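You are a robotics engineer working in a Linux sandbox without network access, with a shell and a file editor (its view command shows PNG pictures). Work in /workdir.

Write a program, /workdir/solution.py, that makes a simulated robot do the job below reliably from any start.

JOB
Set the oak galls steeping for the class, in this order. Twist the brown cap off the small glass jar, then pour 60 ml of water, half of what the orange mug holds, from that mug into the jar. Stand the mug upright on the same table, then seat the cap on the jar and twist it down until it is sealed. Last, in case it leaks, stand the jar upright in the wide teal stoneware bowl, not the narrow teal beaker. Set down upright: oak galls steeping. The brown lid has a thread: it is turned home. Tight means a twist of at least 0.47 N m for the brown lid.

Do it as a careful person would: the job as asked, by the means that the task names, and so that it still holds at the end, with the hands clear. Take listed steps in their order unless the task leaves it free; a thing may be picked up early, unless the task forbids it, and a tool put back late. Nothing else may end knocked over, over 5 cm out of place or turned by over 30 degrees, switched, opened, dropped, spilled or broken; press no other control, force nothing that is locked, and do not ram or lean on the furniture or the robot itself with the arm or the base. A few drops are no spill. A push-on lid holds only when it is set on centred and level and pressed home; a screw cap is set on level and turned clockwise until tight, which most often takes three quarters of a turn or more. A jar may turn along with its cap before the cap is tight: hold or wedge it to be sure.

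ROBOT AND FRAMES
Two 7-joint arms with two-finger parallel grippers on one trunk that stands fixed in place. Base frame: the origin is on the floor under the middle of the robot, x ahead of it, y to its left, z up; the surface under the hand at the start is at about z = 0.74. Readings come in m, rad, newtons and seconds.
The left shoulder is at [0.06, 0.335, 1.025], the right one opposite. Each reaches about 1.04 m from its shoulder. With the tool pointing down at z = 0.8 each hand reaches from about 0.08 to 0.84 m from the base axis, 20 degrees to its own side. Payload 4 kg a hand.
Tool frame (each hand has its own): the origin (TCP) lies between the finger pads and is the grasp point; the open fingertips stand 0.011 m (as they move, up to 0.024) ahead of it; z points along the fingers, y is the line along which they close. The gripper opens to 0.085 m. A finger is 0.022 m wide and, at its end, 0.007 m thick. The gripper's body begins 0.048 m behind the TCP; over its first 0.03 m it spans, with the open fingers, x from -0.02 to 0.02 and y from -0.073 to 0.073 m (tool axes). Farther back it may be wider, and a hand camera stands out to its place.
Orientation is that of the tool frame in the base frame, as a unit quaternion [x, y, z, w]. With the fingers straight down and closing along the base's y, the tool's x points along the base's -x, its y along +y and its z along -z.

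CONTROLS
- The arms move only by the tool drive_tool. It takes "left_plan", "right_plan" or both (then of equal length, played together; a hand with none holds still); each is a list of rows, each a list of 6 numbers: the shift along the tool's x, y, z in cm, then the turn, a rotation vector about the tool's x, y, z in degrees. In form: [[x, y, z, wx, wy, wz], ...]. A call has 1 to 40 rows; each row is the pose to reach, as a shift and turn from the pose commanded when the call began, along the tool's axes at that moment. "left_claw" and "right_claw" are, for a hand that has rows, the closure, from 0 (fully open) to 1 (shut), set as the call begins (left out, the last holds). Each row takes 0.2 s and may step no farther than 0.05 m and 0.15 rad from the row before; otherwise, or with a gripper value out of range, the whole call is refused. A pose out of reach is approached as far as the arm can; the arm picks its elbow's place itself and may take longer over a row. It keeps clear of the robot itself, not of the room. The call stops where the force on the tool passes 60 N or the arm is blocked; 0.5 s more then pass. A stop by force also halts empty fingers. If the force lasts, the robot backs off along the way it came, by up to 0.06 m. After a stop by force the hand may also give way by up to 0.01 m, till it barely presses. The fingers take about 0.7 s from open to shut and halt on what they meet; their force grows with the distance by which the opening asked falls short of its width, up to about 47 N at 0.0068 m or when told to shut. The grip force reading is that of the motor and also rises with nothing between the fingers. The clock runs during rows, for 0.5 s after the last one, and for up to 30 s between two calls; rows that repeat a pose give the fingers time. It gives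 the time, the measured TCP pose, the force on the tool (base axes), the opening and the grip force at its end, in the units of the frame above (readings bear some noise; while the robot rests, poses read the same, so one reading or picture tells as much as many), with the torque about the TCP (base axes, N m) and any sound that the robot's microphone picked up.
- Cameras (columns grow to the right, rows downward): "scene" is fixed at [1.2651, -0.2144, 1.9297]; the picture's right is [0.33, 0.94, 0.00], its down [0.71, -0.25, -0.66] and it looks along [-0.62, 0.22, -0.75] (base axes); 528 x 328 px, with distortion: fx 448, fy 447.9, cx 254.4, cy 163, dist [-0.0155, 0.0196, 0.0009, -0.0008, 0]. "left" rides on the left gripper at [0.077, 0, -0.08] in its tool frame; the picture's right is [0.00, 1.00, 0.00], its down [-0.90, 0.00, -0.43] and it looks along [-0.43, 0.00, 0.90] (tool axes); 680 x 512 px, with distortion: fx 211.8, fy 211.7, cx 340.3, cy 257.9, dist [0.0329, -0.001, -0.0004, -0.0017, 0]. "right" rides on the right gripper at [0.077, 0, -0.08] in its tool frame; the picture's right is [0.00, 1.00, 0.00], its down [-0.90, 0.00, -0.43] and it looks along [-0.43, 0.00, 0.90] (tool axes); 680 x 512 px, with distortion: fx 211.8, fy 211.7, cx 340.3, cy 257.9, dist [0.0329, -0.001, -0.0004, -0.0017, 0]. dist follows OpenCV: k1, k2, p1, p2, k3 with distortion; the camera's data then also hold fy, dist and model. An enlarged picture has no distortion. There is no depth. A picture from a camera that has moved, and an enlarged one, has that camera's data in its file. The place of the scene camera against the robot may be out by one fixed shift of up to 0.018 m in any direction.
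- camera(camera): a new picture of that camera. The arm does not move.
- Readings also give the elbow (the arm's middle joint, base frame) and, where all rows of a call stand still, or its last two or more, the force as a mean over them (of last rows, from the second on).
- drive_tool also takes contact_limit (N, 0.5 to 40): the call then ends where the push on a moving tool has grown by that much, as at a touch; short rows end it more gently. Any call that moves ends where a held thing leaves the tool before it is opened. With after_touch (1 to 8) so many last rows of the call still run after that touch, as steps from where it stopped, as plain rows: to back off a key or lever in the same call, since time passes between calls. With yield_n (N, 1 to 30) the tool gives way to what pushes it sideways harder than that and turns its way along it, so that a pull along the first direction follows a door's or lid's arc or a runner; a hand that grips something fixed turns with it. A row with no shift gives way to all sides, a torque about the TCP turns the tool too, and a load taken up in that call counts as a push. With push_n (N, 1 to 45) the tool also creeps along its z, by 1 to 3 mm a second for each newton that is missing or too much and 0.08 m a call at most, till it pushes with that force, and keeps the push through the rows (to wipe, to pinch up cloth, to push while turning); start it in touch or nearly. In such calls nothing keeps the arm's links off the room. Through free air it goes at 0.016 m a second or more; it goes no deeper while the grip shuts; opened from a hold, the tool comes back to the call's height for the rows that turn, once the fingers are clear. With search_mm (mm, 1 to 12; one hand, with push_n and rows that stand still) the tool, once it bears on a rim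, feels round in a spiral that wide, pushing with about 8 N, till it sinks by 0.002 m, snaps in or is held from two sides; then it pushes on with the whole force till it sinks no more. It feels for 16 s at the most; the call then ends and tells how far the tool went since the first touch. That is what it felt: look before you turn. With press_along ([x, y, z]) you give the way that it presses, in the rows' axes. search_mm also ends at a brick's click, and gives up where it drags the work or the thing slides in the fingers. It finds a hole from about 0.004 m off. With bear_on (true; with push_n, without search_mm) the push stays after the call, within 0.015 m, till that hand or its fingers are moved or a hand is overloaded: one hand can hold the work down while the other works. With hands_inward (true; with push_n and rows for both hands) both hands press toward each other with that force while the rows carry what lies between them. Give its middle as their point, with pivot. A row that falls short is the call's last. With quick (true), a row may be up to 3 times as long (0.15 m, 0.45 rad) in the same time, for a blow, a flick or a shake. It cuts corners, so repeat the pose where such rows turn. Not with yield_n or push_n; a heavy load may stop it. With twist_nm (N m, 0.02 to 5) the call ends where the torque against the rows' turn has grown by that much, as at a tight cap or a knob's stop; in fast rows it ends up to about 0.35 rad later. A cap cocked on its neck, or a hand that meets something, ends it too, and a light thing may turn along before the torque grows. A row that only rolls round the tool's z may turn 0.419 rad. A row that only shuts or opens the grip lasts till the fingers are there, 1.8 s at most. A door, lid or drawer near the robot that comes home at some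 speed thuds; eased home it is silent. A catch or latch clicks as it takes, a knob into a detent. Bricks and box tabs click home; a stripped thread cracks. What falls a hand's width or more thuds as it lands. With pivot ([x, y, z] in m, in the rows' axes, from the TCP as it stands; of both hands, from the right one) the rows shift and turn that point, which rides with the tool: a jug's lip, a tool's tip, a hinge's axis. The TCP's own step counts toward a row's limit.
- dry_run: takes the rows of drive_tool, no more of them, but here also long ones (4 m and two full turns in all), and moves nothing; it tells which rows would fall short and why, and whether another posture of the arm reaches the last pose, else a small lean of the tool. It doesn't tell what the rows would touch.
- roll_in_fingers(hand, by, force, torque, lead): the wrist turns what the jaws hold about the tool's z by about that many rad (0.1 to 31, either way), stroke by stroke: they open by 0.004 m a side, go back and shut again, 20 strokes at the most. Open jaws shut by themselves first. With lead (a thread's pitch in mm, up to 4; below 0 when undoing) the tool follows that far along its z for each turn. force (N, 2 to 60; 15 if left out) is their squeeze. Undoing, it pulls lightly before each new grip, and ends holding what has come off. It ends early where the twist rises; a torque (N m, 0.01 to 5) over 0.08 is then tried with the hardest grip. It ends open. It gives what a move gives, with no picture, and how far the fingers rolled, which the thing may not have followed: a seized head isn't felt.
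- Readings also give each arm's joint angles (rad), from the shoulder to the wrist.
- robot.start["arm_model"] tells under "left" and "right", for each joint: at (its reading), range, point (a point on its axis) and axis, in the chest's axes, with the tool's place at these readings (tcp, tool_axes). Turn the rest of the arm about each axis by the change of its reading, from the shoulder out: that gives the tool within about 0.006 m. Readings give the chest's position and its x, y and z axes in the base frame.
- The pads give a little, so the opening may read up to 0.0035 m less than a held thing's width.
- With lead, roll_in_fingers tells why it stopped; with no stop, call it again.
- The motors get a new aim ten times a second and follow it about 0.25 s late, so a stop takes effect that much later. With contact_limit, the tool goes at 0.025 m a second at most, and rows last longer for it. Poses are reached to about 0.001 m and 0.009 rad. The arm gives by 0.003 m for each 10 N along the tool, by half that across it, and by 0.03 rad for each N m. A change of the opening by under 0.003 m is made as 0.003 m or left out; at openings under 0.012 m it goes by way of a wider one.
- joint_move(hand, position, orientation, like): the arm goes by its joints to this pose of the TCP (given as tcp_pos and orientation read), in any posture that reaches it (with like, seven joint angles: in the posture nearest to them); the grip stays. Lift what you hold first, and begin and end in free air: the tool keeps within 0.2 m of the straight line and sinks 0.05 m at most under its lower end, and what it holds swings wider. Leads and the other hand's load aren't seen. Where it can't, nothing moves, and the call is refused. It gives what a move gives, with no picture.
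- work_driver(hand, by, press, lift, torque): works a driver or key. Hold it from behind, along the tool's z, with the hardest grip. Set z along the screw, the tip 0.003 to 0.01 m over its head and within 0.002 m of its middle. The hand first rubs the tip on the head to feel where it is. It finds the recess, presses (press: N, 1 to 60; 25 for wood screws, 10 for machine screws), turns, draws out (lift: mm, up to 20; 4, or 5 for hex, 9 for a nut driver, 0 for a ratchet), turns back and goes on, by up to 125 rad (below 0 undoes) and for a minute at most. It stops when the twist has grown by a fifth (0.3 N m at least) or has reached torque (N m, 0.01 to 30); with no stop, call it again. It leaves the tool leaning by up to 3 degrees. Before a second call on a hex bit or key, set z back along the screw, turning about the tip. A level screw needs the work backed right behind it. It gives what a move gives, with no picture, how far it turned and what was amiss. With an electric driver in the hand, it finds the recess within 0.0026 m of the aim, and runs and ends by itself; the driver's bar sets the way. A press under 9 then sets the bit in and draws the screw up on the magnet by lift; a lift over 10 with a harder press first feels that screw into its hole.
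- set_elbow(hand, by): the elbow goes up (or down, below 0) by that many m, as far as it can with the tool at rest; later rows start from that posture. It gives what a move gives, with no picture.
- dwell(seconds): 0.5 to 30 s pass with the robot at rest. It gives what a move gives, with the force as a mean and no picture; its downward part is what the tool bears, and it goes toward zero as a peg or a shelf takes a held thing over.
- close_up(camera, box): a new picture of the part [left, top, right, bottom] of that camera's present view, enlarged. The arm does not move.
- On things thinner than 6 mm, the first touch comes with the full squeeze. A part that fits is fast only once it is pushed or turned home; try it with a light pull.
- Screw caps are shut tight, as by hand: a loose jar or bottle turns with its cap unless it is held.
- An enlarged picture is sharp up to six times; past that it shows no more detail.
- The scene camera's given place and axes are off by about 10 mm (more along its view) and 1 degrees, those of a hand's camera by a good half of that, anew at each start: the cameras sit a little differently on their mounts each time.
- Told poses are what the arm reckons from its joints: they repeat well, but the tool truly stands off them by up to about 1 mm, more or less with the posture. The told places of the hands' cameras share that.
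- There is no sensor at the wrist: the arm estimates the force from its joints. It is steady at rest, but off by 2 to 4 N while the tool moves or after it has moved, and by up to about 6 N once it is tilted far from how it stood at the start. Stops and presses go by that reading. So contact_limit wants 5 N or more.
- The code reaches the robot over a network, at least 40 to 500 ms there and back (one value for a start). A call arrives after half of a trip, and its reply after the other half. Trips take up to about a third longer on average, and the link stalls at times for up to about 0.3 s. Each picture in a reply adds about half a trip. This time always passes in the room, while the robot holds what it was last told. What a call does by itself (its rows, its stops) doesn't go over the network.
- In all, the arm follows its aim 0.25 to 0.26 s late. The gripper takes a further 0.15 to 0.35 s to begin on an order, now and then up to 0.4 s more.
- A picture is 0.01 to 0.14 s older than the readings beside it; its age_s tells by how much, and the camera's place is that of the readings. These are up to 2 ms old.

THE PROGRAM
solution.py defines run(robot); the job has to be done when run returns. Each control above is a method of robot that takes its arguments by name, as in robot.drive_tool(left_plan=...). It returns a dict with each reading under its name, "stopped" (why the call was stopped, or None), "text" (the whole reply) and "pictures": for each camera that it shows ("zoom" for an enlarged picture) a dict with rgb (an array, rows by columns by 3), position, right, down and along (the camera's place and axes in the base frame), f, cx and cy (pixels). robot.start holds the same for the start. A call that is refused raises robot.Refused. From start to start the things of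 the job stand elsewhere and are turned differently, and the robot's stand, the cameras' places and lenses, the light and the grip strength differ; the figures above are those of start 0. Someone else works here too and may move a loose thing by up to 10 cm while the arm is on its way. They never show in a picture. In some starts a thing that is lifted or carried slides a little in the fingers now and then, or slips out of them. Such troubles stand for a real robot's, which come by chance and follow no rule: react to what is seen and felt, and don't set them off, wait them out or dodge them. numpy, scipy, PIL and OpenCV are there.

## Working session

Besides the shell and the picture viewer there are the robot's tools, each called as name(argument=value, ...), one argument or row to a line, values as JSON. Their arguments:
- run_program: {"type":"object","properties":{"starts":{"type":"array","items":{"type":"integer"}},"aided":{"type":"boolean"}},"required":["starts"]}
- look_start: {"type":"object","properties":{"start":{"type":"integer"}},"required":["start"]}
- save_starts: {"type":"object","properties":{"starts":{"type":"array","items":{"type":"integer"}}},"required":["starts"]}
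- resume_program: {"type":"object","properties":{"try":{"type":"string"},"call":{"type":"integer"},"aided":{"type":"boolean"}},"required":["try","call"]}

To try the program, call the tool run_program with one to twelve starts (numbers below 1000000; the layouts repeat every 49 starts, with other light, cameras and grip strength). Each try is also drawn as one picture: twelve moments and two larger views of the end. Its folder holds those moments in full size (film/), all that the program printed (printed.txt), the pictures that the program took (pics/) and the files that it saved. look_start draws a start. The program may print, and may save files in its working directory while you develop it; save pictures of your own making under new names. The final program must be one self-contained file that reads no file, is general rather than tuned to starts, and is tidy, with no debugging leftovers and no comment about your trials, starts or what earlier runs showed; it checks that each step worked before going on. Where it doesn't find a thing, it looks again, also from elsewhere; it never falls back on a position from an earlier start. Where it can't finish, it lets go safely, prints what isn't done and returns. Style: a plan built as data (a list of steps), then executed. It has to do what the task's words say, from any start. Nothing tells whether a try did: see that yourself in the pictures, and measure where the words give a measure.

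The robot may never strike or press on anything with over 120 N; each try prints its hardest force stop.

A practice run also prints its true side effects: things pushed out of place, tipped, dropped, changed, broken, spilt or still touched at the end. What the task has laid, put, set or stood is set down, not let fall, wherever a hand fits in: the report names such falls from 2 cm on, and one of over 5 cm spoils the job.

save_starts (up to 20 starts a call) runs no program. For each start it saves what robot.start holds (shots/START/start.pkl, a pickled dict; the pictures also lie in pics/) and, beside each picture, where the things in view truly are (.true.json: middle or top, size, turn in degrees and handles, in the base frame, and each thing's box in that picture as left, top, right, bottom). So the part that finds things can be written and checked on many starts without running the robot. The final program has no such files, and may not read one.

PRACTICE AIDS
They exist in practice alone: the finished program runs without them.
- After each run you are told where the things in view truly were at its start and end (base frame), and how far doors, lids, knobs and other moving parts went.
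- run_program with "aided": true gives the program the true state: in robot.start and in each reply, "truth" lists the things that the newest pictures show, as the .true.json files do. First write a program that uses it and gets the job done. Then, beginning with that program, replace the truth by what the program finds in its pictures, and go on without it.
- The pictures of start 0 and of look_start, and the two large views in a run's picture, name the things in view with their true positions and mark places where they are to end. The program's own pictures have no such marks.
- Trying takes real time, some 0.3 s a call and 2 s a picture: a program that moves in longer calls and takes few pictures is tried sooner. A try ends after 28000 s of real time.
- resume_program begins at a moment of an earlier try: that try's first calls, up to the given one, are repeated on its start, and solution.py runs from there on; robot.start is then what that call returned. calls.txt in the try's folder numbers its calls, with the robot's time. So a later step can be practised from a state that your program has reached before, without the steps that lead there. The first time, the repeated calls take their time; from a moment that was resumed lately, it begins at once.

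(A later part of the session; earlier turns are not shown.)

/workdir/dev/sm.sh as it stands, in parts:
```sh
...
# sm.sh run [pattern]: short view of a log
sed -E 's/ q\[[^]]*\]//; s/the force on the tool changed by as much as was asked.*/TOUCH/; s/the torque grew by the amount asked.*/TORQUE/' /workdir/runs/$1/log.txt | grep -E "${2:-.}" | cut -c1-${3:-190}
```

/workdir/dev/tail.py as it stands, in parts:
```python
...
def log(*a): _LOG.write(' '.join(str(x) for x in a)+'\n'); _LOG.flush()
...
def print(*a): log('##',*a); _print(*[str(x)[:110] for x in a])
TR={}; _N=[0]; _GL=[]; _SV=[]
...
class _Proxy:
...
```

run_program(
  starts=[115,119,131,136,140,142,146,1000,2003,3017,40021,500033],
)

```text
start 115: the program ran to its end; ended at 552 s after 205 calls; force stops 0; side effects: none; picture: runs/052_start115/film.png
truly, at the start (base frame, m): oak gall jar middle [0.558, 0.094, 0.789], turned -93.0 degrees; mug middle [0.448, 0.202, 0.787], turned -90.0 degrees; far class table top [0.85, 0.225, 0.74], turned 180.0 degrees; stoneware bowl middle [0.425, -0.191, 0.786], turned -110.0 degrees; brown lid middle [0.558, 0.094, 0.834], turned -93.0 degrees; yarn ball middle [0.66, 0.242, 0.78], turned -120.0 degrees; yarn ball middle [0.325, 0.48, 0.78], turned -100.0 degrees; yarn ball middle [0.727, 0.357, 0.78], turned 160.0 degrees; yarn ball middle [0.688, 0.487, 0.78], turned 180.0 degrees
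truly, at the end (base frame, m): oak gall jar middle [0.427, -0.189, 0.793], turned -96.0 degrees; mug middle [0.319, 0.108, 0.787], turned 150.0 degrees; far class table top [0.85, 0.225, 0.74], turned 180.0 degrees; stoneware bowl middle [0.425, -0.191, 0.786], turned -110.0 degrees; brown lid middle [0.427, -0.189, 0.838], turned 152.0 degrees; yarn ball middle [0.325, 0.48, 0.78], turned -100.0 degrees; yarn ball middle [0.66, 0.242, 0.78], turned -120.0 degrees; yarn ball middle [0.591, 0.592, 0.78], turned 160.0 degrees; yarn ball middle [0.688, 0.487, 0.78], turned 180.0 degrees; yarn ball middle [0.727, 0.357, 0.78], turned 160.0 degrees; yarn ball middle [0.391, 0.695, 0.78], turned 135.0 degrees
Setback in 'set mug and jar side by side': the mug met something on its way down
Poured 59 ml of 119 ml, by the level in the mug.
The oak galls are steeping.

start 119: the program ran to its end; ended at 534 s after 196 calls; force stops 0; side effects: none; picture: runs/052_start119/film.png
truly, at the start (base frame, m): oak gall jar middle [0.487, -0.124, 0.789], turned -125.0 degrees; mug middle [0.328, 0.311, 0.787], turned -81.0 degrees; stoneware bowl middle [0.337, -0.153, 0.786], turned 172.0 degrees; brown lid middle [0.487, -0.124, 0.834], turned -125.0 degrees
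truly, at the end (base frame, m): oak gall jar middle [0.337, -0.151, 0.793], turned -128.0 degrees; mug middle [0.319, 0.108, 0.787], turned 150.0 degrees; stoneware bowl middle [0.337, -0.153, 0.786], turned 172.0 degrees; brown lid middle [0.337, -0.151, 0.838], turned 106.0 degrees; yarn ball middle [0.275, 0.48, 0.78], turned -100.0 degrees; yarn ball middle [0.61, 0.243, 0.78], turned -120.0 degrees; yarn ball middle [0.638, 0.487, 0.78], turned -180.0 degrees; yarn ball middle [0.541, 0.592, 0.78], turned 160.0 degrees; yarn ball middle [0.677, 0.357, 0.78], turned 160.0 degrees; yarn ball middle [0.34, 0.695, 0.78], turned 135.0 degrees; yarn ball middle [0.465, 0.71, 0.78], turned 145.0 degrees
Poured 57 ml of 120 ml, by the level in the mug.
The oak galls are steeping.

start 131: the program ran to its end; ended at 494 s after 196 calls; force stops 0; side effects: none; picture: runs/052_start131/film.png
truly, at the start (base frame, m): oak gall jar middle [0.26, -0.089, 0.789], turned 87.0 degrees; mug middle [0.262, 0.077, 0.787], turned 88.0 degrees; far class table top [0.8, 0.225, 0.74], turned -180.0 degrees; stoneware bowl middle [0.56, -0.288, 0.786], turned 103.0 degrees; brown lid middle [0.26, -0.089, 0.834], turned 87.0 degrees; yarn ball middle [0.61, 0.243, 0.78], turned -120.0 degrees
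truly, at the end (base frame, m): oak gall jar middle [0.559, -0.287, 0.793], turned 84.0 degrees; mug middle [0.32, 0.109, 0.787], turned 150.0 degrees; far class table top [0.8, 0.225, 0.74], turned -180.0 degrees; stoneware bowl middle [0.56, -0.288, 0.786], turned 103.0 degrees; brown lid middle [0.559, -0.287, 0.838], turned -38.0 degrees; yarn ball middle [0.275, 0.48, 0.78], turned -100.0 degrees; yarn ball middle [0.61, 0.243, 0.78], turned -120.0 degrees; yarn ball middle [0.638, 0.487, 0.78], turned -180.0 degrees; yarn ball middle [0.541, 0.592, 0.78], turned 160.0 degrees; yarn ball middle [0.677, 0.357, 0.78], turned 160.0 degrees; yarn ball middle [0.34, 0.695, 0.78], turned 135.0 degrees; yarn ball middle [0.465, 0.71, 0.78], turned 145.0 degrees
Poured 62 ml of 119 ml, by the level in the mug.
The oak galls are steeping.

start 136: the program ran to its end; ended at 527 s after 197 calls; force stops 0; side effects: none; picture: runs/052_start136/film.png
truly, at the start (base frame, m): oak gall jar middle [0.571, 0.04, 0.789], turned 38.0 degrees; mug middle [0.347, -0.106, 0.787], turned -103.0 degrees; stoneware bowl middle [0.548, -0.354, 0.786], turned -93.0 degrees; brown lid middle [0.571, 0.04, 0.834], turned 38.0 degrees; yarn ball middle [0.66, 0.242, 0.78], turned -120.0 degrees
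truly, at the end (base frame, m): oak gall jar middle [0.548, -0.353, 0.793], turned 41.0 degrees; mug middle [0.321, 0.11, 0.787], turned 146.0 degrees; stoneware bowl middle [0.548, -0.354, 0.786], turned -93.0 degrees; brown lid middle [0.548, -0.353, 0.838], turned -85.0 degrees; yarn ball middle [0.325, 0.48, 0.78], turned -100.0 degrees; yarn ball middle [0.66, 0.242, 0.78], turned -120.0 degrees; yarn ball middle [0.591, 0.592, 0.78], turned 160.0 degrees; yarn ball middle [0.688, 0.487, 0.78], turned 180.0 degrees; yarn ball middle [0.727, 0.357, 0.78], turned 160.0 degrees; yarn ball middle [0.391, 0.695, 0.78], turned 135.0 degrees
Poured 57 ml of 121 ml, by the level in the mug.
The oak galls are steeping.

start 140: the program ran to its end; ended at 485 s after 197 calls; force stops 0; side effects: none; picture: runs/052_start140/film.png
truly, at the start (base frame, m): oak gall jar middle [0.483, 0.115, 0.789], turned -170.0 degrees; mug middle [0.287, 0.305, 0.787], turned -127.0 degrees; stoneware bowl middle [0.49, -0.28, 0.786], turned -63.0 degrees; brown lid middle [0.483, 0.115, 0.834], turned -170.0 degrees; yarn ball middle [0.61, 0.242, 0.78], turned -120.0 degrees; yarn ball middle [0.275, 0.48, 0.78], turned -100.0 degrees; yarn ball middle [0.677, 0.357, 0.78], turned 160.0 degrees; yarn ball middle [0.638, 0.487, 0.78], turned 180.0 degrees; yarn ball middle [0.541, 0.592, 0.78], turned 160.0 degrees
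truly, at the end (base frame, m): oak gall jar middle [0.491, -0.28, 0.793], turned -169.0 degrees; mug middle [0.32, 0.11, 0.787], turned 148.0 degrees; stoneware bowl middle [0.49, -0.28, 0.786], turned -63.0 degrees; brown lid middle [0.491, -0.28, 0.838], turned 74.0 degrees; yarn ball middle [0.275, 0.48, 0.78], turned -100.0 degrees; yarn ball middle [0.61, 0.242, 0.78], turned -120.0 degrees; yarn ball middle [0.638, 0.487, 0.78], turned 180.0 degrees; yarn ball middle [0.541, 0.592, 0.78], turned 160.0 degrees; yarn ball middle [0.677, 0.357, 0.78], turned 160.0 degrees; yarn ball middle [0.341, 0.695, 0.78], turned 135.0 degrees; yarn ball middle [0.465, 0.71, 0.78], turned 145.0 degrees
Poured 61 ml of 118 ml, by the level in the mug.
The oak galls are steeping.

start 142: the program ran to its end; ended at 533 s after 208 calls; force stops 0; side effects: none; picture: runs/052_start142/film.png
truly, at the start (base frame, m): oak gall jar middle [0.332, -0.065, 0.789], turned -86.0 degrees; mug middle [0.315, 0.242, 0.787], turned 69.0 degrees; stoneware bowl middle [0.34, -0.403, 0.786], turned 3.0 degrees; brown lid middle [0.332, -0.065, 0.834], turned -86.0 degrees; yarn ball middle [0.66, 0.192, 0.78], turned -120.0 degrees
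truly, at the end (base frame, m): oak gall jar middle [0.34, -0.402, 0.793], turned -87.0 degrees; mug middle [0.321, 0.117, 0.787], turned 140.0 degrees; stoneware bowl middle [0.34, -0.403, 0.786], turned 3.0 degrees; brown lid middle [0.34, -0.402, 0.838], turned 150.0 degrees; yarn ball middle [0.325, 0.43, 0.78], turned -100.0 degrees; yarn ball middle [0.591, 0.542, 0.78], turned 160.0 degrees; yarn ball middle [0.391, 0.645, 0.78], turned 135.0 degrees; yarn ball middle [0.688, 0.437, 0.78], turned 180.0 degrees; yarn ball middle [0.66, 0.192, 0.78], turned -120.0 degrees; yarn ball middle [0.515, 0.66, 0.78], turned 145.0 degrees; yarn ball middle [0.727, 0.307, 0.78], turned 160.0 degrees
Poured 59 ml of 121 ml, by the level in the mug.
The oak galls are steeping.

start 146: the program ran to its end; ended at 521 s after 200 calls; force stops 0; side effects: none; picture: runs/052_start146/film.png
truly, at the start (base frame, m): oak gall jar middle [0.535, -0.066, 0.789], turned -60.0 degrees; mug middle [0.508, 0.353, 0.787], turned 65.0 degrees; stoneware bowl middle [0.338, -0.147, 0.786], turned -129.0 degrees; brown lid middle [0.535, -0.066, 0.834], turned -60.0 degrees; yarn ball middle [0.66, 0.292, 0.78], turned -120.0 degrees
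truly, at the end (base frame, m): oak gall jar middle [0.362, -0.229, 0.793], turned -64.0 degrees; mug middle [0.318, 0.108, 0.787], turned 149.0 degrees; stoneware bowl middle [0.361, -0.23, 0.786], turned -127.0 degrees; brown lid middle [0.362, -0.229, 0.838], turned 171.0 degrees; yarn ball middle [0.325, 0.53, 0.78], turned -100.0 degrees; yarn ball middle [0.66, 0.292, 0.78], turned -120.0 degrees; yarn ball middle [0.727, 0.407, 0.78], turned 160.0 degrees; yarn ball middle [0.688, 0.537, 0.78], turned 180.0 degrees; yarn ball middle [0.591, 0.642, 0.78], turned 160.0 degrees
Poured 59 ml of 120 ml, by the level in the mug.
The oak galls are steeping.

start 1000: the program ran to its end; ended at 518 s after 196 calls; force stops 0; side effects: none; picture: runs/052_start1000/film.png
truly, at the start (base frame, m): oak gall jar middle [0.513, -0.114, 0.789], turned -176.0 degrees; mug middle [0.318, -0.065, 0.787], turned -122.0 degrees; stoneware bowl middle [0.476, -0.356, 0.786], turned -91.0 degrees; brown lid middle [0.513, -0.114, 0.834], turned -176.0 degrees; yarn ball middle [0.61, 0.242, 0.78], turned -120.0 degrees; yarn ball middle [0.73, 0.136, 0.78], turned 160.0 degrees; yarn ball middle [0.677, 0.357, 0.78], turned 160.0 degrees
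truly, at the end (base frame, m): oak gall jar middle [0.477, -0.355, 0.793], turned -179.0 degrees; mug middle [0.318, 0.114, 0.787], turned 144.0 degrees; stoneware bowl middle [0.476, -0.356, 0.786], turned -91.0 degrees; brown lid middle [0.477, -0.355, 0.838], turned 58.0 degrees; yarn ball middle [0.275, 0.48, 0.78], turned -100.0 degrees; yarn ball middle [0.61, 0.242, 0.78], turned -120.0 degrees; yarn ball middle [0.638, 0.487, 0.78], turned 180.0 degrees; yarn ball middle [0.541, 0.592, 0.78], turned 160.0 degrees; yarn ball middle [0.677, 0.357, 0.78], turned 160.0 degrees; yarn ball middle [0.341, 0.695, 0.78], turned 135.0 degrees; yarn ball middle [0.465, 0.71, 0.78], turned 145.0 degrees
Poured 63 ml of 117 ml, by the level in the mug.
The oak galls are steeping.

start 2003: the program ran to its end; ended at 548 s after 197 calls; force stops 0; side effects: none; picture: runs/052_start2003/film.png
truly, at the start (base frame, m): oak gall jar middle [0.255, -0.171, 0.789], turned -106.0 degrees; mug middle [0.435, 0.225, 0.787], turned 175.0 degrees; far class table top [0.8, 0.175, 0.74], turned 180.0 degrees; stoneware bowl middle [0.625, -0.38, 0.786], turned -29.0 degrees; brown lid middle [0.255, -0.171, 0.834], turned -106.0 degrees
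truly, at the end (base frame, m): oak gall jar middle [0.625, -0.38, 0.793], turned -109.0 degrees; mug middle [0.32, 0.114, 0.787], turned 146.0 degrees; far class table top [0.8, 0.175, 0.74], turned 180.0 degrees; stoneware bowl middle [0.625, -0.38, 0.786], turned -29.0 degrees; brown lid middle [0.625, -0.38, 0.838], turned 131.0 degrees; yarn ball middle [0.275, 0.43, 0.78], turned -100.0 degrees; yarn ball middle [0.541, 0.542, 0.78], turned 160.0 degrees; yarn ball middle [0.638, 0.437, 0.78], turned 180.0 degrees; yarn ball middle [0.61, 0.192, 0.78], turned -120.0 degrees; yarn ball middle [0.677, 0.307, 0.78], turned 160.0 degrees; yarn ball middle [0.341, 0.645, 0.78], turned 135.0 degrees; yarn ball middle [0.465, 0.66, 0.78], turned 145.0 degrees; yarn ball middle [0.689, 0.566, 0.78], turned 180.0 degrees
Poured 63 ml of 117 ml, by the level in the mug.
The oak galls are steeping.

start 3017: the program ran to its end; ended at 539 s after 195 calls; force stops 0; side effects: none; picture: runs/052_start3017/film.png
truly, at the start (base frame, m): oak gall jar middle [0.389, 0.017, 0.789], turned -146.0 degrees; mug middle [0.423, 0.325, 0.787], turned -61.0 degrees; stoneware bowl middle [0.428, -0.202, 0.786], turned -178.0 degrees; brown lid middle [0.389, 0.017, 0.834], turned -146.0 degrees; yarn ball middle [0.61, 0.242, 0.78], turned -120.0 degrees
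truly, at the end (base frame, m): oak gall jar middle [0.429, -0.203, 0.793], turned -147.0 degrees; mug middle [0.32, 0.108, 0.787], turned 149.0 degrees; stoneware bowl middle [0.428, -0.202, 0.786], turned -178.0 degrees; brown lid middle [0.429, -0.203, 0.838], turned 88.0 degrees; yarn ball middle [0.275, 0.48, 0.78], turned -100.0 degrees; yarn ball middle [0.61, 0.242, 0.78], turned -120.0 degrees; yarn ball middle [0.638, 0.487, 0.78], turned 180.0 degrees; yarn ball middle [0.541, 0.592, 0.78], turned 160.0 degrees; yarn ball middle [0.677, 0.357, 0.78], turned 160.0 degrees
Poured 58 ml of 121 ml, by the level in the mug.
The oak galls are steeping.

start 40021: the program ran to its end; ended at 488 s after 208 calls; force stops 0; side effects: none; picture: runs/052_start40021/film.png
truly, at the start (base frame, m): oak gall jar middle [0.282, 0.137, 0.789], turned -72.0 degrees; mug middle [0.391, 0.265, 0.787], turned 140.0 degrees; stoneware bowl middle [0.319, -0.311, 0.786], turned -12.0 degrees; brown lid middle [0.282, 0.137, 0.834], turned -72.0 degrees; yarn ball middle [0.61, 0.292, 0.78], turned -120.0 degrees
truly, at the end (base frame, m): oak gall jar middle [0.319, -0.31, 0.793], turned -78.0 degrees; mug middle [0.322, 0.119, 0.787], turned 138.0 degrees; stoneware bowl middle [0.319, -0.311, 0.786], turned -12.0 degrees; brown lid middle [0.319, -0.31, 0.838], turned 149.0 degrees; yarn ball middle [0.275, 0.53, 0.78], turned -100.0 degrees; yarn ball middle [0.61, 0.292, 0.78], turned -120.0 degrees; yarn ball middle [0.677, 0.407, 0.78], turned 160.0 degrees; yarn ball middle [0.638, 0.537, 0.78], turned 180.0 degrees; yarn ball middle [0.541, 0.642, 0.78], turned 160.0 degrees
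Poured 61 ml of 121 ml, by the level in the mug.
The oak galls are steeping.

start 500033: the program ran to its end; ended at 471 s after 197 calls; force stops 0; side effects: none; picture: runs/052_start500033/film.png
truly, at the start (base frame, m): oak gall jar middle [0.282, 0.137, 0.789], turned -72.0 degrees; mug middle [0.391, 0.265, 0.787], turned 140.0 degrees; far class table top [0.8, 0.275, 0.74], turned 180.0 degrees; stoneware bowl middle [0.319, -0.311, 0.786], turned -12.0 degrees; brown lid middle [0.282, 0.137, 0.834], turned -72.0 degrees; yarn ball middle [0.61, 0.292, 0.78], turned -120.0 degrees; yarn ball middle [0.677, 0.407, 0.78], turned 160.0 degrees; yarn ball middle [0.275, 0.53, 0.78], turned -100.0 degrees; yarn ball middle [0.638, 0.537, 0.78], turned 180.0 degrees; yarn ball middle [0.541, 0.642, 0.78], turned 160.0 degrees; yarn ball middle [0.762, 0.291, 0.78], turned 130.0 degrees
truly, at the end (base frame, m): oak gall jar middle [0.32, -0.31, 0.793], turned -75.0 degrees; mug middle [0.319, 0.109, 0.787], turned 144.0 degrees; far class table top [0.8, 0.275, 0.74], turned 180.0 degrees; stoneware bowl middle [0.319, -0.311, 0.786], turned -12.0 degrees; brown lid middle [0.32, -0.31, 0.838], turned 152.0 degrees; yarn ball middle [0.275, 0.53, 0.78], turned -100.0 degrees; yarn ball middle [0.61, 0.292, 0.78], turned -120.0 degrees; yarn ball middle [0.677, 0.407, 0.78], turned 160.0 degrees; yarn ball middle [0.638, 0.537, 0.78], turned 180.0 degrees; yarn ball middle [0.541, 0.642, 0.78], turned 160.0 degrees
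Setback in 'set mug and jar side by side': the mug met something on its way down
Poured 60 ml of 119 ml, by the level in the mug.
The oak galls are steeping.
```

View /workdir/runs/052_start146/film.png

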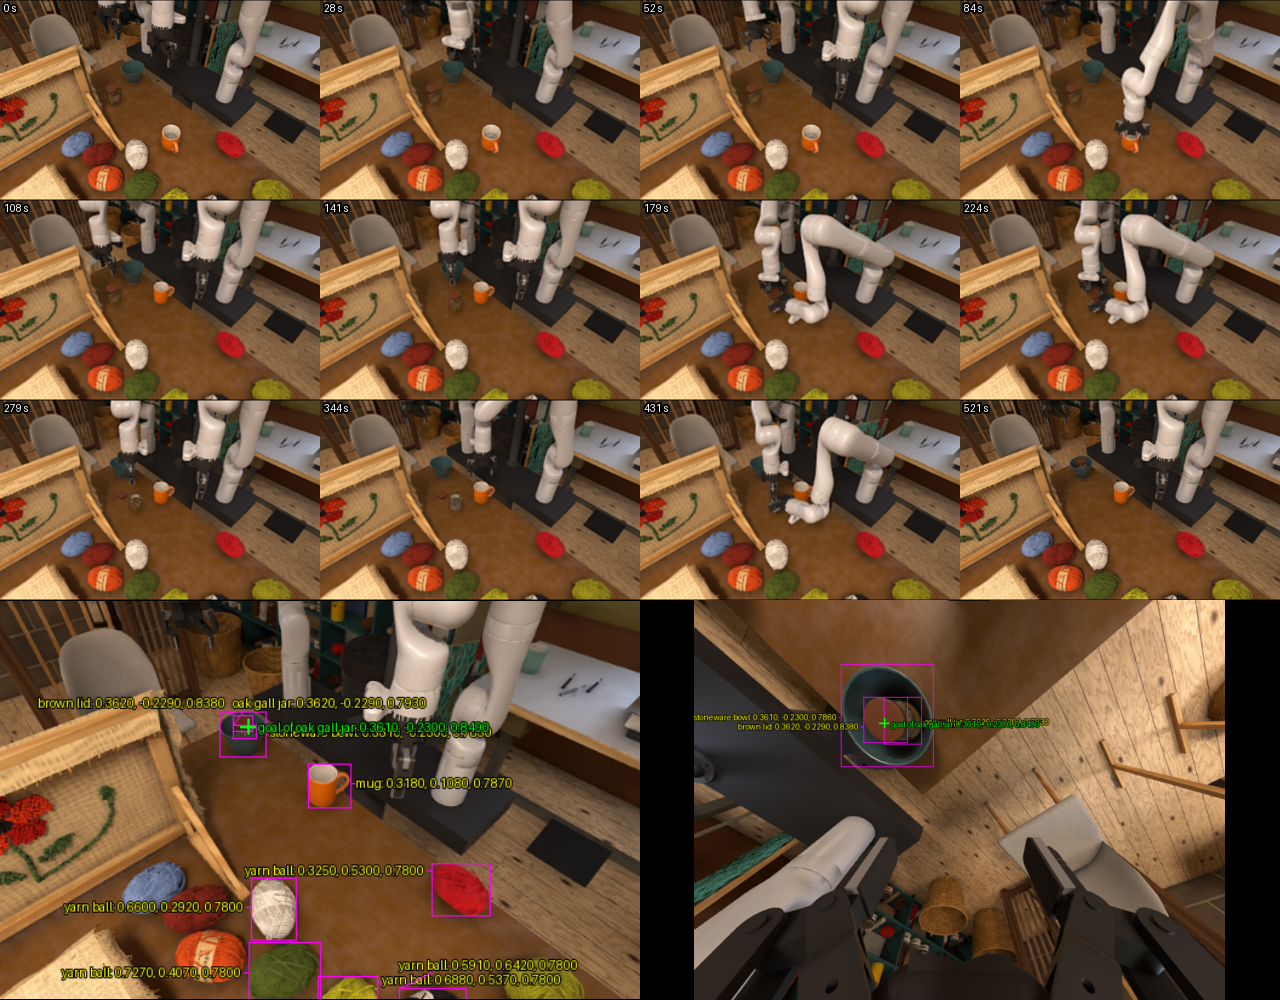

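```bash
cd /workdir; ls runs/052_start146/pics | grep png | tr '\n' ' '; echo; grep -n "close_up\|camera" runs/052_start146/calls.txt | cut -d: -f2 | tr '\n' ';'; echo; for s in 142 40021; do grep "close_up" runs/052_start$s/calls.txt | cut -d' ' -f1,2 | tr '\n' ';'; echo; done; cat dev/mp.py
```

```text
000_left.png 000_right.png 000_scene.png 006_left.png 009_left.png 011_left.png 014_left.png 016_left.png 022_right.png 024_right.png 027_right.png 029_right.png 032_right.png 037_zoom.png 049_zoom.png 050_zoom.png 054_zoom.png 068_zoom.png 072_zoom.png 080_zoom.png 084_zoom.png 124_zoom.png 128_zoom.png 130_zoom.png 132_zoom.png 136_zoom.png 141_zoom.png 143_zoom.png 146_zoom.png 149_zoom.png 152_zoom.png 153_zoom.png 162_zoom.png 168_zoom.png 171_zoom.png 173_zoom.png 176_zoom.png 180_zoom.png 183_zoom.png 190_zoom.png 193_zoom.png 195_zoom.png 226_zoom.png 228_zoom.png 230_zoom.png 241_zoom.png 242_zoom.png 
4 16.1 s camera;6 18.7 s camera;8 23.0 s camera;10 28.0 s camera;12 32.6 s camera;15 45.2 s camera;17 47.7 s camera;19 52.3 s camera;21 57.1 s camera;23 61.9 s camera;26 76.8 s close_up;35 99.2 s close_up;36 99.7 s close_up;39 108.5 s close_up;49 133.9 s close_up;52 141.2 s close_up;58 162.9 s close_up;61 168.2 s close_up;94 259.9 s close_up;97 267.7 s close_up;99 270.1 s close_up;101 272.4 s close_up;104 279.2 s close_up;109 293.8 s close_up;110 294.3 s close_up;113 300.1 s close_up;116 305.4 s close_up;118 310.3 s close_up;119 310.9 s close_up;127 332.0 s close_up;133 344.1 s close_up;135 346.4 s close_up;137 348.8 s close_up;140 355.9 s close_up;143 363.5 s close_up;146 370.8 s close_up;152 392.3 s close_up;155 397.5 s close_up;157 400.4 s close_up;184 486.1 s close_up;186 488.1 s close_up;188 491.4 s close_up;198 518.2 s close_up;199 518.7 s close_up;
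26 75.0;34 95.0;35 95.5;38 101.8;47 125.9;50 133.2;56 154.8;59 159.9;92 253.6;95 260.9;97 263.2;99 265.5;102 272.2;107 286.8;108 287.3;111 293.2;114 298.7;116 303.6;117 304.1;125 325.1;131 337.1;133 338.6;135 340.9;137 343.2;140 350.0;142 351.8;150 368.3;153 375.4;156 382.6;162 403.8;165 408.9;167 411.6;194 496.0;196 500.1;206 528.7;207 529.2;
26 69.3;35 91.0;43 109.4;44 109.6;45 109.8;48 116.1;54 137.5;57 141.9;90 227.2;93 233.9;95 235.6;97 237.4;100 244.0;105 257.3;106 257.4;109 262.2;112 266.7;114 271.0;115 271.2;123 290.4;129 300.8;131 301.8;133 303.6;135 305.3;138 312.0;140 313.3;148 328.1;151 335.9;154 343.2;160 363.9;163 368.5;165 370.7;193 456.4;196 460.4;206 485.0;207 485.2;
import sys,cv2,numpy as np
# mp.py ncols height files...
n=int(sys.argv[1]); H=int(sys.argv[2]); ims=[]
for f in sys.argv[3:]:
    im=cv2.imread(f); im=cv2.resize(im,(int(im.shape[1]*H/im.shape[0]),H),interpolation=cv2.INTER_AREA if H<im.shape[0] else cv2.INTER_CUBIC)
    cv2.putText(im,f.split('/')[-1][:-4],(5,16),0,0.5,(0,255,255),1); ims.append(im)
rows=[np.hstack(ims[i:i+n]) for i in range(0,len(ims),n)]
W=max(r.shape[1] for r in rows)
cv2.imwrite('/workdir/dev/m.png',np.vstack([np.pad(r,((0,0),(0,W-r.shape[1]),(0,0))) for r in rows]))
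```

```bash
cd /workdir; cp solution.py dev/final_052.py; cat dev/main.py dev/tail.py > solution.py; cat >> solution.py <<'E'

_up=_Proxy.up
def _up2(s,rep):
    old={k:v['centre'] for k,v in TR.items() if 'centre' in v}; _up(s,rep)
    b='stoneware bowl'
    if b in old and norm(np.array(old[b])-TR[b]['centre'])>0.002: log('!!! bowl',old[b],TR[b]['centre'])
_Proxy.up=_up2
E
```

```text
(no output)
```

run_program(
  starts=[146,115,142,40021],
  aided=true,
)

```text
start 146: the program ran to its end; ended at 525 s after 199 calls; force stops 0; side effects: none; picture: runs/053_start146/film.png
truly, at the start (base frame, m): oak gall jar middle [0.535, -0.066, 0.789], turned -60.0 degrees; mug middle [0.508, 0.353, 0.787], turned 65.0 degrees; stoneware bowl middle [0.338, -0.147, 0.786], turned -129.0 degrees; brown lid middle [0.535, -0.066, 0.834], turned -60.0 degrees; yarn ball middle [0.66, 0.292, 0.78], turned -120.0 degrees
truly, at the end (base frame, m): oak gall jar middle [0.339, -0.147, 0.793], turned -63.0 degrees; mug middle [0.318, 0.111, 0.787], turned 149.0 degrees; stoneware bowl middle [0.338, -0.147, 0.786], turned -129.0 degrees; brown lid middle [0.339, -0.147, 0.838], turned 173.0 degrees; yarn ball middle [0.325, 0.53, 0.78], turned -100.0 degrees; yarn ball middle [0.66, 0.292, 0.78], turned -120.0 degrees; yarn ball middle [0.727, 0.407, 0.78], turned 160.0 degrees; yarn ball middle [0.688, 0.537, 0.78], turned 180.0 degrees; yarn ball middle [0.591, 0.642, 0.78], turned 160.0 degrees
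Poured 59 ml of 120 ml, by the level in the mug.
The oak galls are steeping.

start 115: the program ran to its end; ended at 557 s after 207 calls; force stops 0; side effects: none; picture: runs/053_start115/film.png
truly, at the start (base frame, m): oak gall jar middle [0.558, 0.094, 0.789], turned -93.0 degrees; mug middle [0.448, 0.202, 0.787], turned -90.0 degrees; far class table top [0.85, 0.225, 0.74], turned 180.0 degrees; stoneware bowl middle [0.425, -0.191, 0.786], turned -110.0 degrees; brown lid middle [0.558, 0.094, 0.834], turned -93.0 degrees; yarn ball middle [0.66, 0.242, 0.78], turned -120.0 degrees; yarn ball middle [0.325, 0.48, 0.78], turned -100.0 degrees; yarn ball middle [0.727, 0.357, 0.78], turned 160.0 degrees; yarn ball middle [0.688, 0.487, 0.78], turned 180.0 degrees
truly, at the end (base frame, m): oak gall jar middle [0.428, -0.188, 0.793], turned -96.0 degrees; mug middle [0.32, 0.107, 0.787], turned 151.0 degrees; far class table top [0.85, 0.225, 0.74], turned 180.0 degrees; stoneware bowl middle [0.425, -0.191, 0.786], turned -110.0 degrees; brown lid middle [0.428, -0.188, 0.838], turned 128.0 degrees; yarn ball middle [0.325, 0.48, 0.78], turned -100.0 degrees; yarn ball middle [0.66, 0.242, 0.78], turned -120.0 degrees; yarn ball middle [0.591, 0.592, 0.78], turned 160.0 degrees; yarn ball middle [0.688, 0.487, 0.78], turned 180.0 degrees; yarn ball middle [0.727, 0.357, 0.78], turned 160.0 degrees; yarn ball middle [0.391, 0.695, 0.78], turned 135.0 degrees
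Setback in 'set mug and jar side by side': the mug met something on its way down
Poured 60 ml of 120 ml, by the level in the mug.
The oak galls are steeping.

start 142: the program ran to its end; ended at 519 s after 198 calls; force stops 0; side effects: none; picture: runs/053_start142/film.png
truly, at the start (base frame, m): oak gall jar middle [0.332, -0.065, 0.789], turned -86.0 degrees; mug middle [0.315, 0.242, 0.787], turned 69.0 degrees; stoneware bowl middle [0.34, -0.403, 0.786], turned 3.0 degrees; brown lid middle [0.332, -0.065, 0.834], turned -86.0 degrees; yarn ball middle [0.66, 0.192, 0.78], turned -120.0 degrees
truly, at the end (base frame, m): oak gall jar middle [0.338, -0.402, 0.793], turned -86.0 degrees; mug middle [0.32, 0.107, 0.787], turned 150.0 degrees; stoneware bowl middle [0.34, -0.403, 0.786], turned 3.0 degrees; brown lid middle [0.338, -0.402, 0.838], turned 150.0 degrees; yarn ball middle [0.325, 0.43, 0.78], turned -100.0 degrees; yarn ball middle [0.591, 0.542, 0.78], turned 160.0 degrees; yarn ball middle [0.391, 0.645, 0.78], turned 135.0 degrees; yarn ball middle [0.688, 0.437, 0.78], turned 180.0 degrees; yarn ball middle [0.66, 0.192, 0.78], turned -120.0 degrees; yarn ball middle [0.515, 0.66, 0.78], turned 145.0 degrees; yarn ball middle [0.727, 0.307, 0.78], turned 160.0 degrees
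Poured 60 ml of 120 ml, by the level in the mug.
The oak galls are steeping.

start 40021: the program ran to its end; ended at 482 s after 206 calls; force stops 0; side effects: none; picture: runs/053_start40021/film.png
truly, at the start (base frame, m): oak gall jar middle [0.282, 0.137, 0.789], turned -72.0 degrees; mug middle [0.391, 0.265, 0.787], turned 140.0 degrees; stoneware bowl middle [0.319, -0.311, 0.786], turned -12.0 degrees; brown lid middle [0.282, 0.137, 0.834], turned -72.0 degrees; yarn ball middle [0.61, 0.292, 0.78], turned -120.0 degrees
truly, at the end (base frame, m): oak gall jar middle [0.318, -0.311, 0.793], turned -74.0 degrees; mug middle [0.321, 0.109, 0.787], turned 150.0 degrees; stoneware bowl middle [0.319, -0.311, 0.786], turned -12.0 degrees; brown lid middle [0.318, -0.311, 0.838], turned 152.0 degrees; yarn ball middle [0.275, 0.53, 0.78], turned -100.0 degrees; yarn ball middle [0.61, 0.292, 0.78], turned -120.0 degrees; yarn ball middle [0.677, 0.407, 0.78], turned 160.0 degrees; yarn ball middle [0.638, 0.537, 0.78], turned 180.0 degrees; yarn ball middle [0.541, 0.642, 0.78], turned 160.0 degrees
Poured 57 ml of 121 ml, by the level in the mug.
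Setback in 'stand the jar in the bowl': the right arm stopped short (stopped in row 5 (right hand): the held t
The oak galls are steeping.
```

```bash
cd /workdir; P=runs/052_start146; python3 dev/mp.py 4 330 $P/pics/084_zoom.png $P/pics/124_zoom.png $P/pics/136_zoom.png $P/pics/226_zoom.png $P/film/06_179s.png $P/film/07_224s.png $P/film/08_279s.png $P/film/09_344s.png; sed -n 78,105p $P/calls.txt | tr '\n' ';'; echo; awk '/STEP twist/,/STEP pour/' runs/053_start146/log.txt | sed -E 's/ q\[[^]]*\]//' | cut -c1-170 | tail -22
```

```text
78 218.1 s drive_tool;79 220.2 s drive_tool;80 224.0 s drive_tool;81 225.6 s drive_tool;82 229.4 s drive_tool;83 231.4 s drive_tool;84 234.6 s drive_tool;85 236.3 s drive_tool;86 237.9 s drive_tool;87 242.3 s drive_tool;88 243.9 s drive_tool;89 245.9 s drive_tool;90 247.5 s drive_tool;91 250.3 s drive_tool;92 255.6 s drive_tool;93 259.6 s drive_tool;94 259.9 s close_up;95 264.2 s drive_tool;96 267.4 s drive_tool;97 267.7 s close_up;98 269.7 s drive_tool;99 270.1 s close_up;100 272.0 s drive_tool;101 272.4 s close_up;102 275.1 s drive_tool;103 278.9 s drive_tool;104 279.2 s close_up;105 281.6 s drive_tool;
77 t213 {'right_plan': 15} [0.4774, 0.0507, 0.8506] y-140.1 l0.1 t0.0 F[0.2, 1.7, -1.0] Mz0.11 w0.0724 
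78 t215 {'right_plan': 2, 'right_claw': 0.44} [0.4778, 0.0511, 0.851] y-140.0 l0.1 t0.0 F[1.5, 1.8, -0.1] Mz0.14 w0.0588 
79 t219 {'right_plan': 15} [0.4772, 0.051, 0.852] y-40.0 l-0.1 t0.3 F[-0.6, 0.8, -1.6] Mz0.0 w0.0588 
80 t221 {'right_plan': 2, 'right_claw': 0.16} [0.4772, 0.051, 0.8519] y-40.1 l-0.1 t0.3 F[-0.1, 0.8, -1.6] Mz0.02 w0.0721 
81 t225 {'right_plan': 15} [0.4775, 0.051, 0.8522] y-139.8 l-0.2 t-0.2 F[1.8, 1.8, -0.3] Mz0.02 w0.0721 
82 t226 {'right_plan': 2, 'right_claw': 0.44} [0.4782, 0.0507, 0.8519] y-139.9 l-0.0 t-0.3 F[1.8, 0.9, -0.1] Mz0.04 w0.0592 
83 t230 {'right_plan': 15} [0.4777, 0.0508, 0.8526] y-40.1 l0.1 t-0.3 F[2.3, 1.9, -1.1] Mz-0.04 w0.0592 
84 t232 {'right_plan': 6, 'contact_limit': 8} [0.4782, 0.0508, 0.8788] y-40.2 l0.1 t-0.1 F[0.0, 1.7, -0.3] Mz-0.02 w0.0592 
85 t236 {'right_plan': 12} [0.4796, -0.0704, 0.7802] y-39.7 l-0.0 t-0.4 F[-0.3, 1.7, -1.7] Mz0.08 w0.0592 
86 t237 {'right_plan': 4, 'contact_limit': 8} [0.4799, -0.07, 0.7624] y-40.2 l-0.0 t0.3 F[0.6, 0.9, -0.3] Mz0.11 w0.0592 
87 t239 {'right_plan': 2, 'right_claw': 0.0} [0.4801, -0.0701, 0.7624] y-40.2 l-0.0 t0.3 F[0.6, 0.9, -0.3] Mz0.12 w0.0852 
88 t243 {'right_plan': 18} [0.3999, -0.3592, 1.0506] y-129.9 l0.2 t0.2 F[0.7, 0.9, -2.4] Mz-0.05 w0.0852 
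89 t245 {'left_plan': 2, 'left_claw': 0.0} [0.4776, 0.0577, 0.7832] y-89.9 l-60.2 t0.1 F[0.9, 2.0, -1.4] Mz-0.22 w0.0848 
90 t247 {'left_plan': 6} [0.4771, 0.1013, 0.808] y-89.7 l-59.9 t-0.2 F[0.3, -0.3, -0.3] Mz-0.21 w0.0848 
91 t249 {'left_plan': 5} [0.4771, 0.1013, 0.9284] y-90.2 l-59.8 t0.0 F[2.2, 0.9, 0.6] Mz-0.38 w0.0848 
92 t252 {'left_plan': 9} [0.4771, 0.1014, 0.9598] y-89.8 l-0.5 t0.2 F[1.8, 1.3, -1.7] Mz-0.04 w0.0848 
93 t257 {'left_plan': 22} [0.4016, 0.3603, 1.0504] y129.7 l-0.3 t-0.0 F[1.3, -1.9, 1.6] Mz-0.05 w0.0848 
94 t261 {'right_plan': 16} [0.4794, -0.0698, 0.8714] y-40.1 l0.4 t-0.2 F[1.2, 1.0, -0.8] Mz0.16 w0.0852 
   evidence 0.98 next 0.26 at [ 0.481 -0.07 ]
   LOC 95 cap z0.755 -> [ 0.4806 -0.0696] err [0.6 0.4] moved [0.6 0.4]
   cpu 0.6 {'oak gall jar': ([0.477, 0.05, 0.789], -60.0, 0), 'mug': ([0.319, 0.111, 0.787], 149.0, 0), 'stoneware bowl': ([0.338, -0.147, 0.786], -129.0, 0), 'brown lid'
== STEP pour 60 ml into the jar and stand the mug upright
```

View /workdir/dev/m.png

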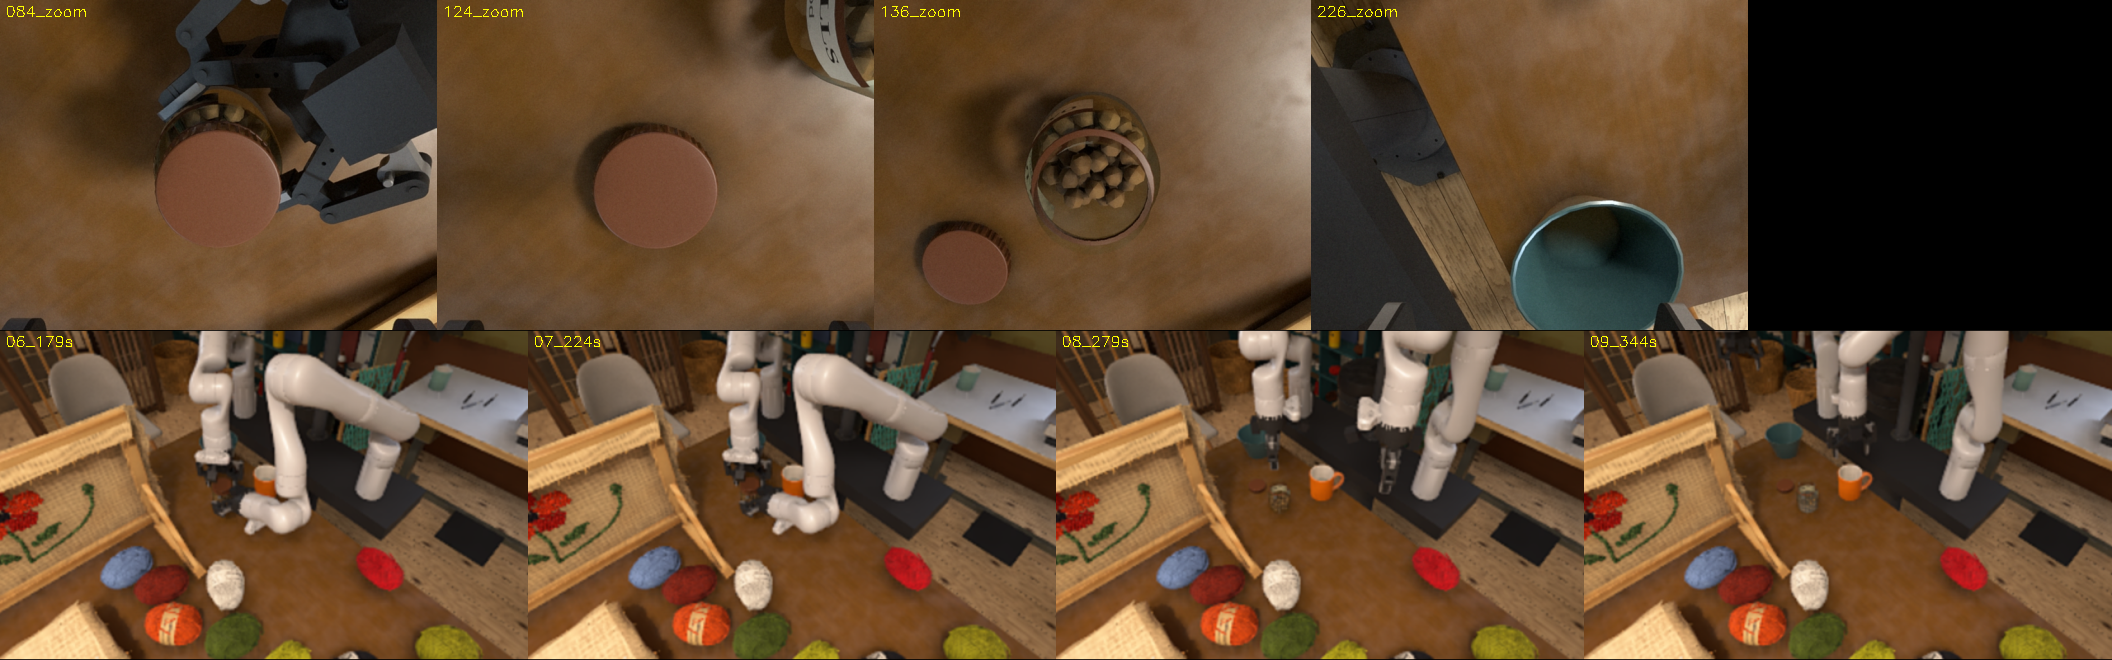

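```bash
cd /workdir; cat > solution.py <<'E'
def run(robot):
    r=robot.camera(camera='scene')
    print(r['time'],r['right_tcp_pos'],[(t['name'],t['centre']) for t in r['truth'] if 'bowl' in t['name']])
E
```

```text
(no output)
```

resume_program(
  try="052_start146",
  call=86,
  aided=true,
)

```text
start 146: the program crashed; ended at 239 s after 1 calls; force stops 0; side effects: gall jar is still touched; picture: runs/054_start146/film.png
truly, at the start (base frame, m): oak gall jar middle [0.535, -0.066, 0.789], turned -60.0 degrees; mug middle [0.508, 0.353, 0.787], turned 65.0 degrees; stoneware bowl middle [0.338, -0.147, 0.786], turned -129.0 degrees; brown lid middle [0.535, -0.066, 0.834], turned -60.0 degrees; yarn ball middle [0.66, 0.292, 0.78], turned -120.0 degrees
truly, at the end (base frame, m): oak gall jar middle [0.475, 0.05, 0.789], turned -60.0 degrees; mug middle [0.319, 0.109, 0.787], turned 150.0 degrees; stoneware bowl middle [0.338, -0.147, 0.786], turned -129.0 degrees; brown lid middle [0.481, -0.07, 0.747], turned 82.0 degrees; yarn ball middle [0.66, 0.292, 0.78], turned -120.0 degrees; yarn ball middle [0.78, 0.186, 0.78], turned 160.0 degrees; yarn ball middle [0.822, 0.08, 0.78], turned 180.0 degrees; yarn ball middle [0.812, 0.291, 0.78], turned 130.0 degrees; yarn ball middle [0.727, 0.407, 0.78], turned 160.0 degrees
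Traceback (most recent call last):
  File "solution.py", line 3, in run
    print(r['time'],r['right_tcp_pos'],[(t['name'],t['centre']) for t in r['truth'] if 'bowl' in t['name']])
          ~^^^^^^^^
KeyError: 'time'
```

resume_program(
  try="052_start146",
  call=92,
  aided=true,
)

```text
start 146: the program crashed; ended at 256 s after 1 calls; force stops 0; side effects: none; picture: runs/055_start146/film.png
truly, at the start (base frame, m): oak gall jar middle [0.535, -0.066, 0.789], turned -60.0 degrees; mug middle [0.508, 0.353, 0.787], turned 65.0 degrees; stoneware bowl middle [0.338, -0.147, 0.786], turned -129.0 degrees; brown lid middle [0.535, -0.066, 0.834], turned -60.0 degrees; yarn ball middle [0.66, 0.292, 0.78], turned -120.0 degrees
truly, at the end (base frame, m): oak gall jar middle [0.475, 0.05, 0.789], turned -60.0 degrees; mug middle [0.319, 0.109, 0.787], turned 150.0 degrees; stoneware bowl middle [0.338, -0.147, 0.786], turned -129.0 degrees; yarn ball middle [0.325, 0.53, 0.78], turned -100.0 degrees; yarn ball middle [0.66, 0.292, 0.78], turned -120.0 degrees; brown lid middle [0.481, -0.07, 0.747], turned 82.0 degrees; yarn ball middle [0.727, 0.407, 0.78], turned 160.0 degrees; yarn ball middle [0.688, 0.537, 0.78], turned 180.0 degrees; yarn ball middle [0.591, 0.642, 0.78], turned 160.0 degrees
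Traceback (most recent call last):
  File "solution.py", line 3, in run
    print(r['time'],r['right_tcp_pos'],[(t['name'],t['centre']) for t in r['truth'] if 'bowl' in t['name']])
          ~^^^^^^^^
KeyError: 'time'
```

```bash
cd /workdir; cat > solution.py <<'E'
def run(robot):
    robot.camera(camera='scene'); robot.camera(camera='right')
    print(robot.dwell(seconds=0.5)['right_tcp_pos'])
E
```

```text
(no output)
```

resume_program(
  try="052_start146",
  call=94,
  aided=true,
)

```text
start 146: the program ran to its end; ended at 263 s after 3 calls; force stops 0; side effects: none; picture: runs/056_start146/film.png
truly, at the start (base frame, m): oak gall jar middle [0.535, -0.066, 0.789], turned -60.0 degrees; mug middle [0.508, 0.353, 0.787], turned 65.0 degrees; stoneware bowl middle [0.338, -0.147, 0.786], turned -129.0 degrees; brown lid middle [0.535, -0.066, 0.834], turned -60.0 degrees; yarn ball middle [0.66, 0.292, 0.78], turned -120.0 degrees
truly, at the end (base frame, m): oak gall jar middle [0.475, 0.05, 0.789], turned -60.0 degrees; mug middle [0.319, 0.109, 0.787], turned 150.0 degrees; stoneware bowl middle [0.361, -0.23, 0.786], turned -127.0 degrees; brown lid middle [0.481, -0.07, 0.747], turned 82.0 degrees; yarn ball middle [0.325, 0.53, 0.78], turned -100.0 degrees; yarn ball middle [0.66, 0.292, 0.78], turned -120.0 degrees; yarn ball middle [0.822, 0.08, 0.78], turned 180.0 degrees; yarn ball middle [0.78, 0.186, 0.78], turned 160.0 degrees; yarn ball middle [0.727, 0.407, 0.78], turned 160.0 degrees; yarn ball middle [0.688, 0.537, 0.78], turned 180.0 degrees; yarn ball middle [0.591, 0.642, 0.78], turned 160.0 degrees
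[0.4811, -0.0703, 0.8729]
```

resume_program(
  try="052_start146",
  call=101,
  aided=true,
)

```text
start 146: the program ran to its end; ended at 275 s after 3 calls; force stops 0; side effects: none; picture: runs/057_start146/film.png
truly, at the start (base frame, m): oak gall jar middle [0.535, -0.066, 0.789], turned -60.0 degrees; mug middle [0.508, 0.353, 0.787], turned 65.0 degrees; stoneware bowl middle [0.338, -0.147, 0.786], turned -129.0 degrees; brown lid middle [0.535, -0.066, 0.834], turned -60.0 degrees; yarn ball middle [0.66, 0.292, 0.78], turned -120.0 degrees
truly, at the end (base frame, m): oak gall jar middle [0.475, 0.05, 0.789], turned -60.0 degrees; mug middle [0.319, 0.109, 0.787], turned 150.0 degrees; stoneware bowl middle [0.361, -0.23, 0.786], turned -127.0 degrees; brown lid middle [0.481, -0.07, 0.747], turned 82.0 degrees; yarn ball middle [0.66, 0.292, 0.78], turned -120.0 degrees
[0.3992, -0.3604, 1.0497]
```

```bash
cd /workdir; cp dev/final_052.py solution.py; grep -n -B12 -A8 "met something" runs/053_start115/log.txt | sed -E 's/ q\[[^]]*\]//; s/the force on the tool changed by as much as was asked.*/TOUCH/' | cut -c1-200
```

```text
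24-25 t75 {'left_plan': 5} [0.4476, 0.2216, 0.9195] y110.1 l-0.1 t-0.2 F[-2.5, 1.0, 1.1] Mz0.01 w0.0853 
25-   evidence 0.97 next 0.26 at [0.448 0.221]
26-   LOC 26 mug z0.835 -> [0.4476 0.221 ] err [-0.4  1. ] moved [-0.4 -1. ]
27-   handle 271.0 true -90.0
28-27 t81 {'left_plan': 22, 'contact_limit': 8} [0.4482, 0.2211, 0.8103] y110.1 l-0.2 t-0.1 F[-1.3, 2.7, 2.1] Mz0.22 w0.0853 
29-28 t83 {'left_plan': 2, 'left_claw': 0.23} [0.448, 0.2211, 0.8107] y110.0 l0.1 t0.1 F[-0.1, 3.1, 1.0] Mz0.15 w0.0785 
30-29 t88 {'left_plan': 20} [0.3352, 0.1013, 0.8298] y-11.2 l-0.1 t0.2 F[3.0, 3.8, 1.4] Mz-0.04 w0.0779 
31-30 t89 {'left_plan': 4, 'contact_limit': 8} [0.3342, 0.1007, 0.8294] y-11.5 l0.0 t0.2 F[-3.5, 2.0, -1.7] Mz0.01 w0.0779 stopped in row 2 (left hand): TOUCH
32-31 t91 {'left_plan': 4, 'contact_limit': 8} [0.3349, 0.1003, 0.8296] y-10.9 l-0.1 t0.2 F[-1.5, 1.3, -3.2] Mz-0.02 w0.0779 stopped in row 2 (left hand): TOUCH
33-32 t92 {'left_plan': 2, 'left_claw': 0.0} [0.3349, 0.1003, 0.8297] y-10.9 l-0.1 t0.2 F[-1.5, 0.6, -0.1] Mz-0.05 w0.0853 
34-33 t94 {'left_plan': 6} [0.3349, 0.1012, 0.92] y-10.9 l-0.2 t0.1 F[-0.7, 0.1, -2.7] Mz-0.1 w0.0853 
35-   cpu 0.1 {'oak gall jar': ([0.558, 0.094, 0.789], -93.0, 0), 'mug': ([0.323, 0.111, 0.787], 142.0, 0), 'stoneware bowl': ([0.425, -0.191, 0.786], -110.0, 0), 'brown lid': ([0.558, 0.094, 0.834], 
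36:## Setback in 'set mug and jar side by side': the mug met something on its way down
37-== STEP set mug and jar side by side
38-34 t99 {'left_plan': 18} [0.3351, 0.0999, 0.9195] y109.9 l0.1 t0.3 F[-1.1, 0.8, 0.0] Mz0.03 w0.0853 
39-   evidence 0.95 next 0.20 at [0.3369 0.1013]
40-   LOC 35 mug z0.835 -> [0.3371 0.1011] err [-0.1  1.2] moved [2.2 0.8]
41-   handle 142.0 true 142.0
42-36 t101 {'left_plan': 5} [0.3375, 0.1015, 0.9199] y140.2 l0.0 t0.1 F[-2.7, -1.0, 0.3] Mz0.06 w0.0853 
43-   evidence 0.94 next 0.23 at [0.3371 0.1011]
44-   LOC 37 mug z0.835 -> [0.3367 0.1008] err [-0.5  0.9] moved [-0.4 -0.3]
```

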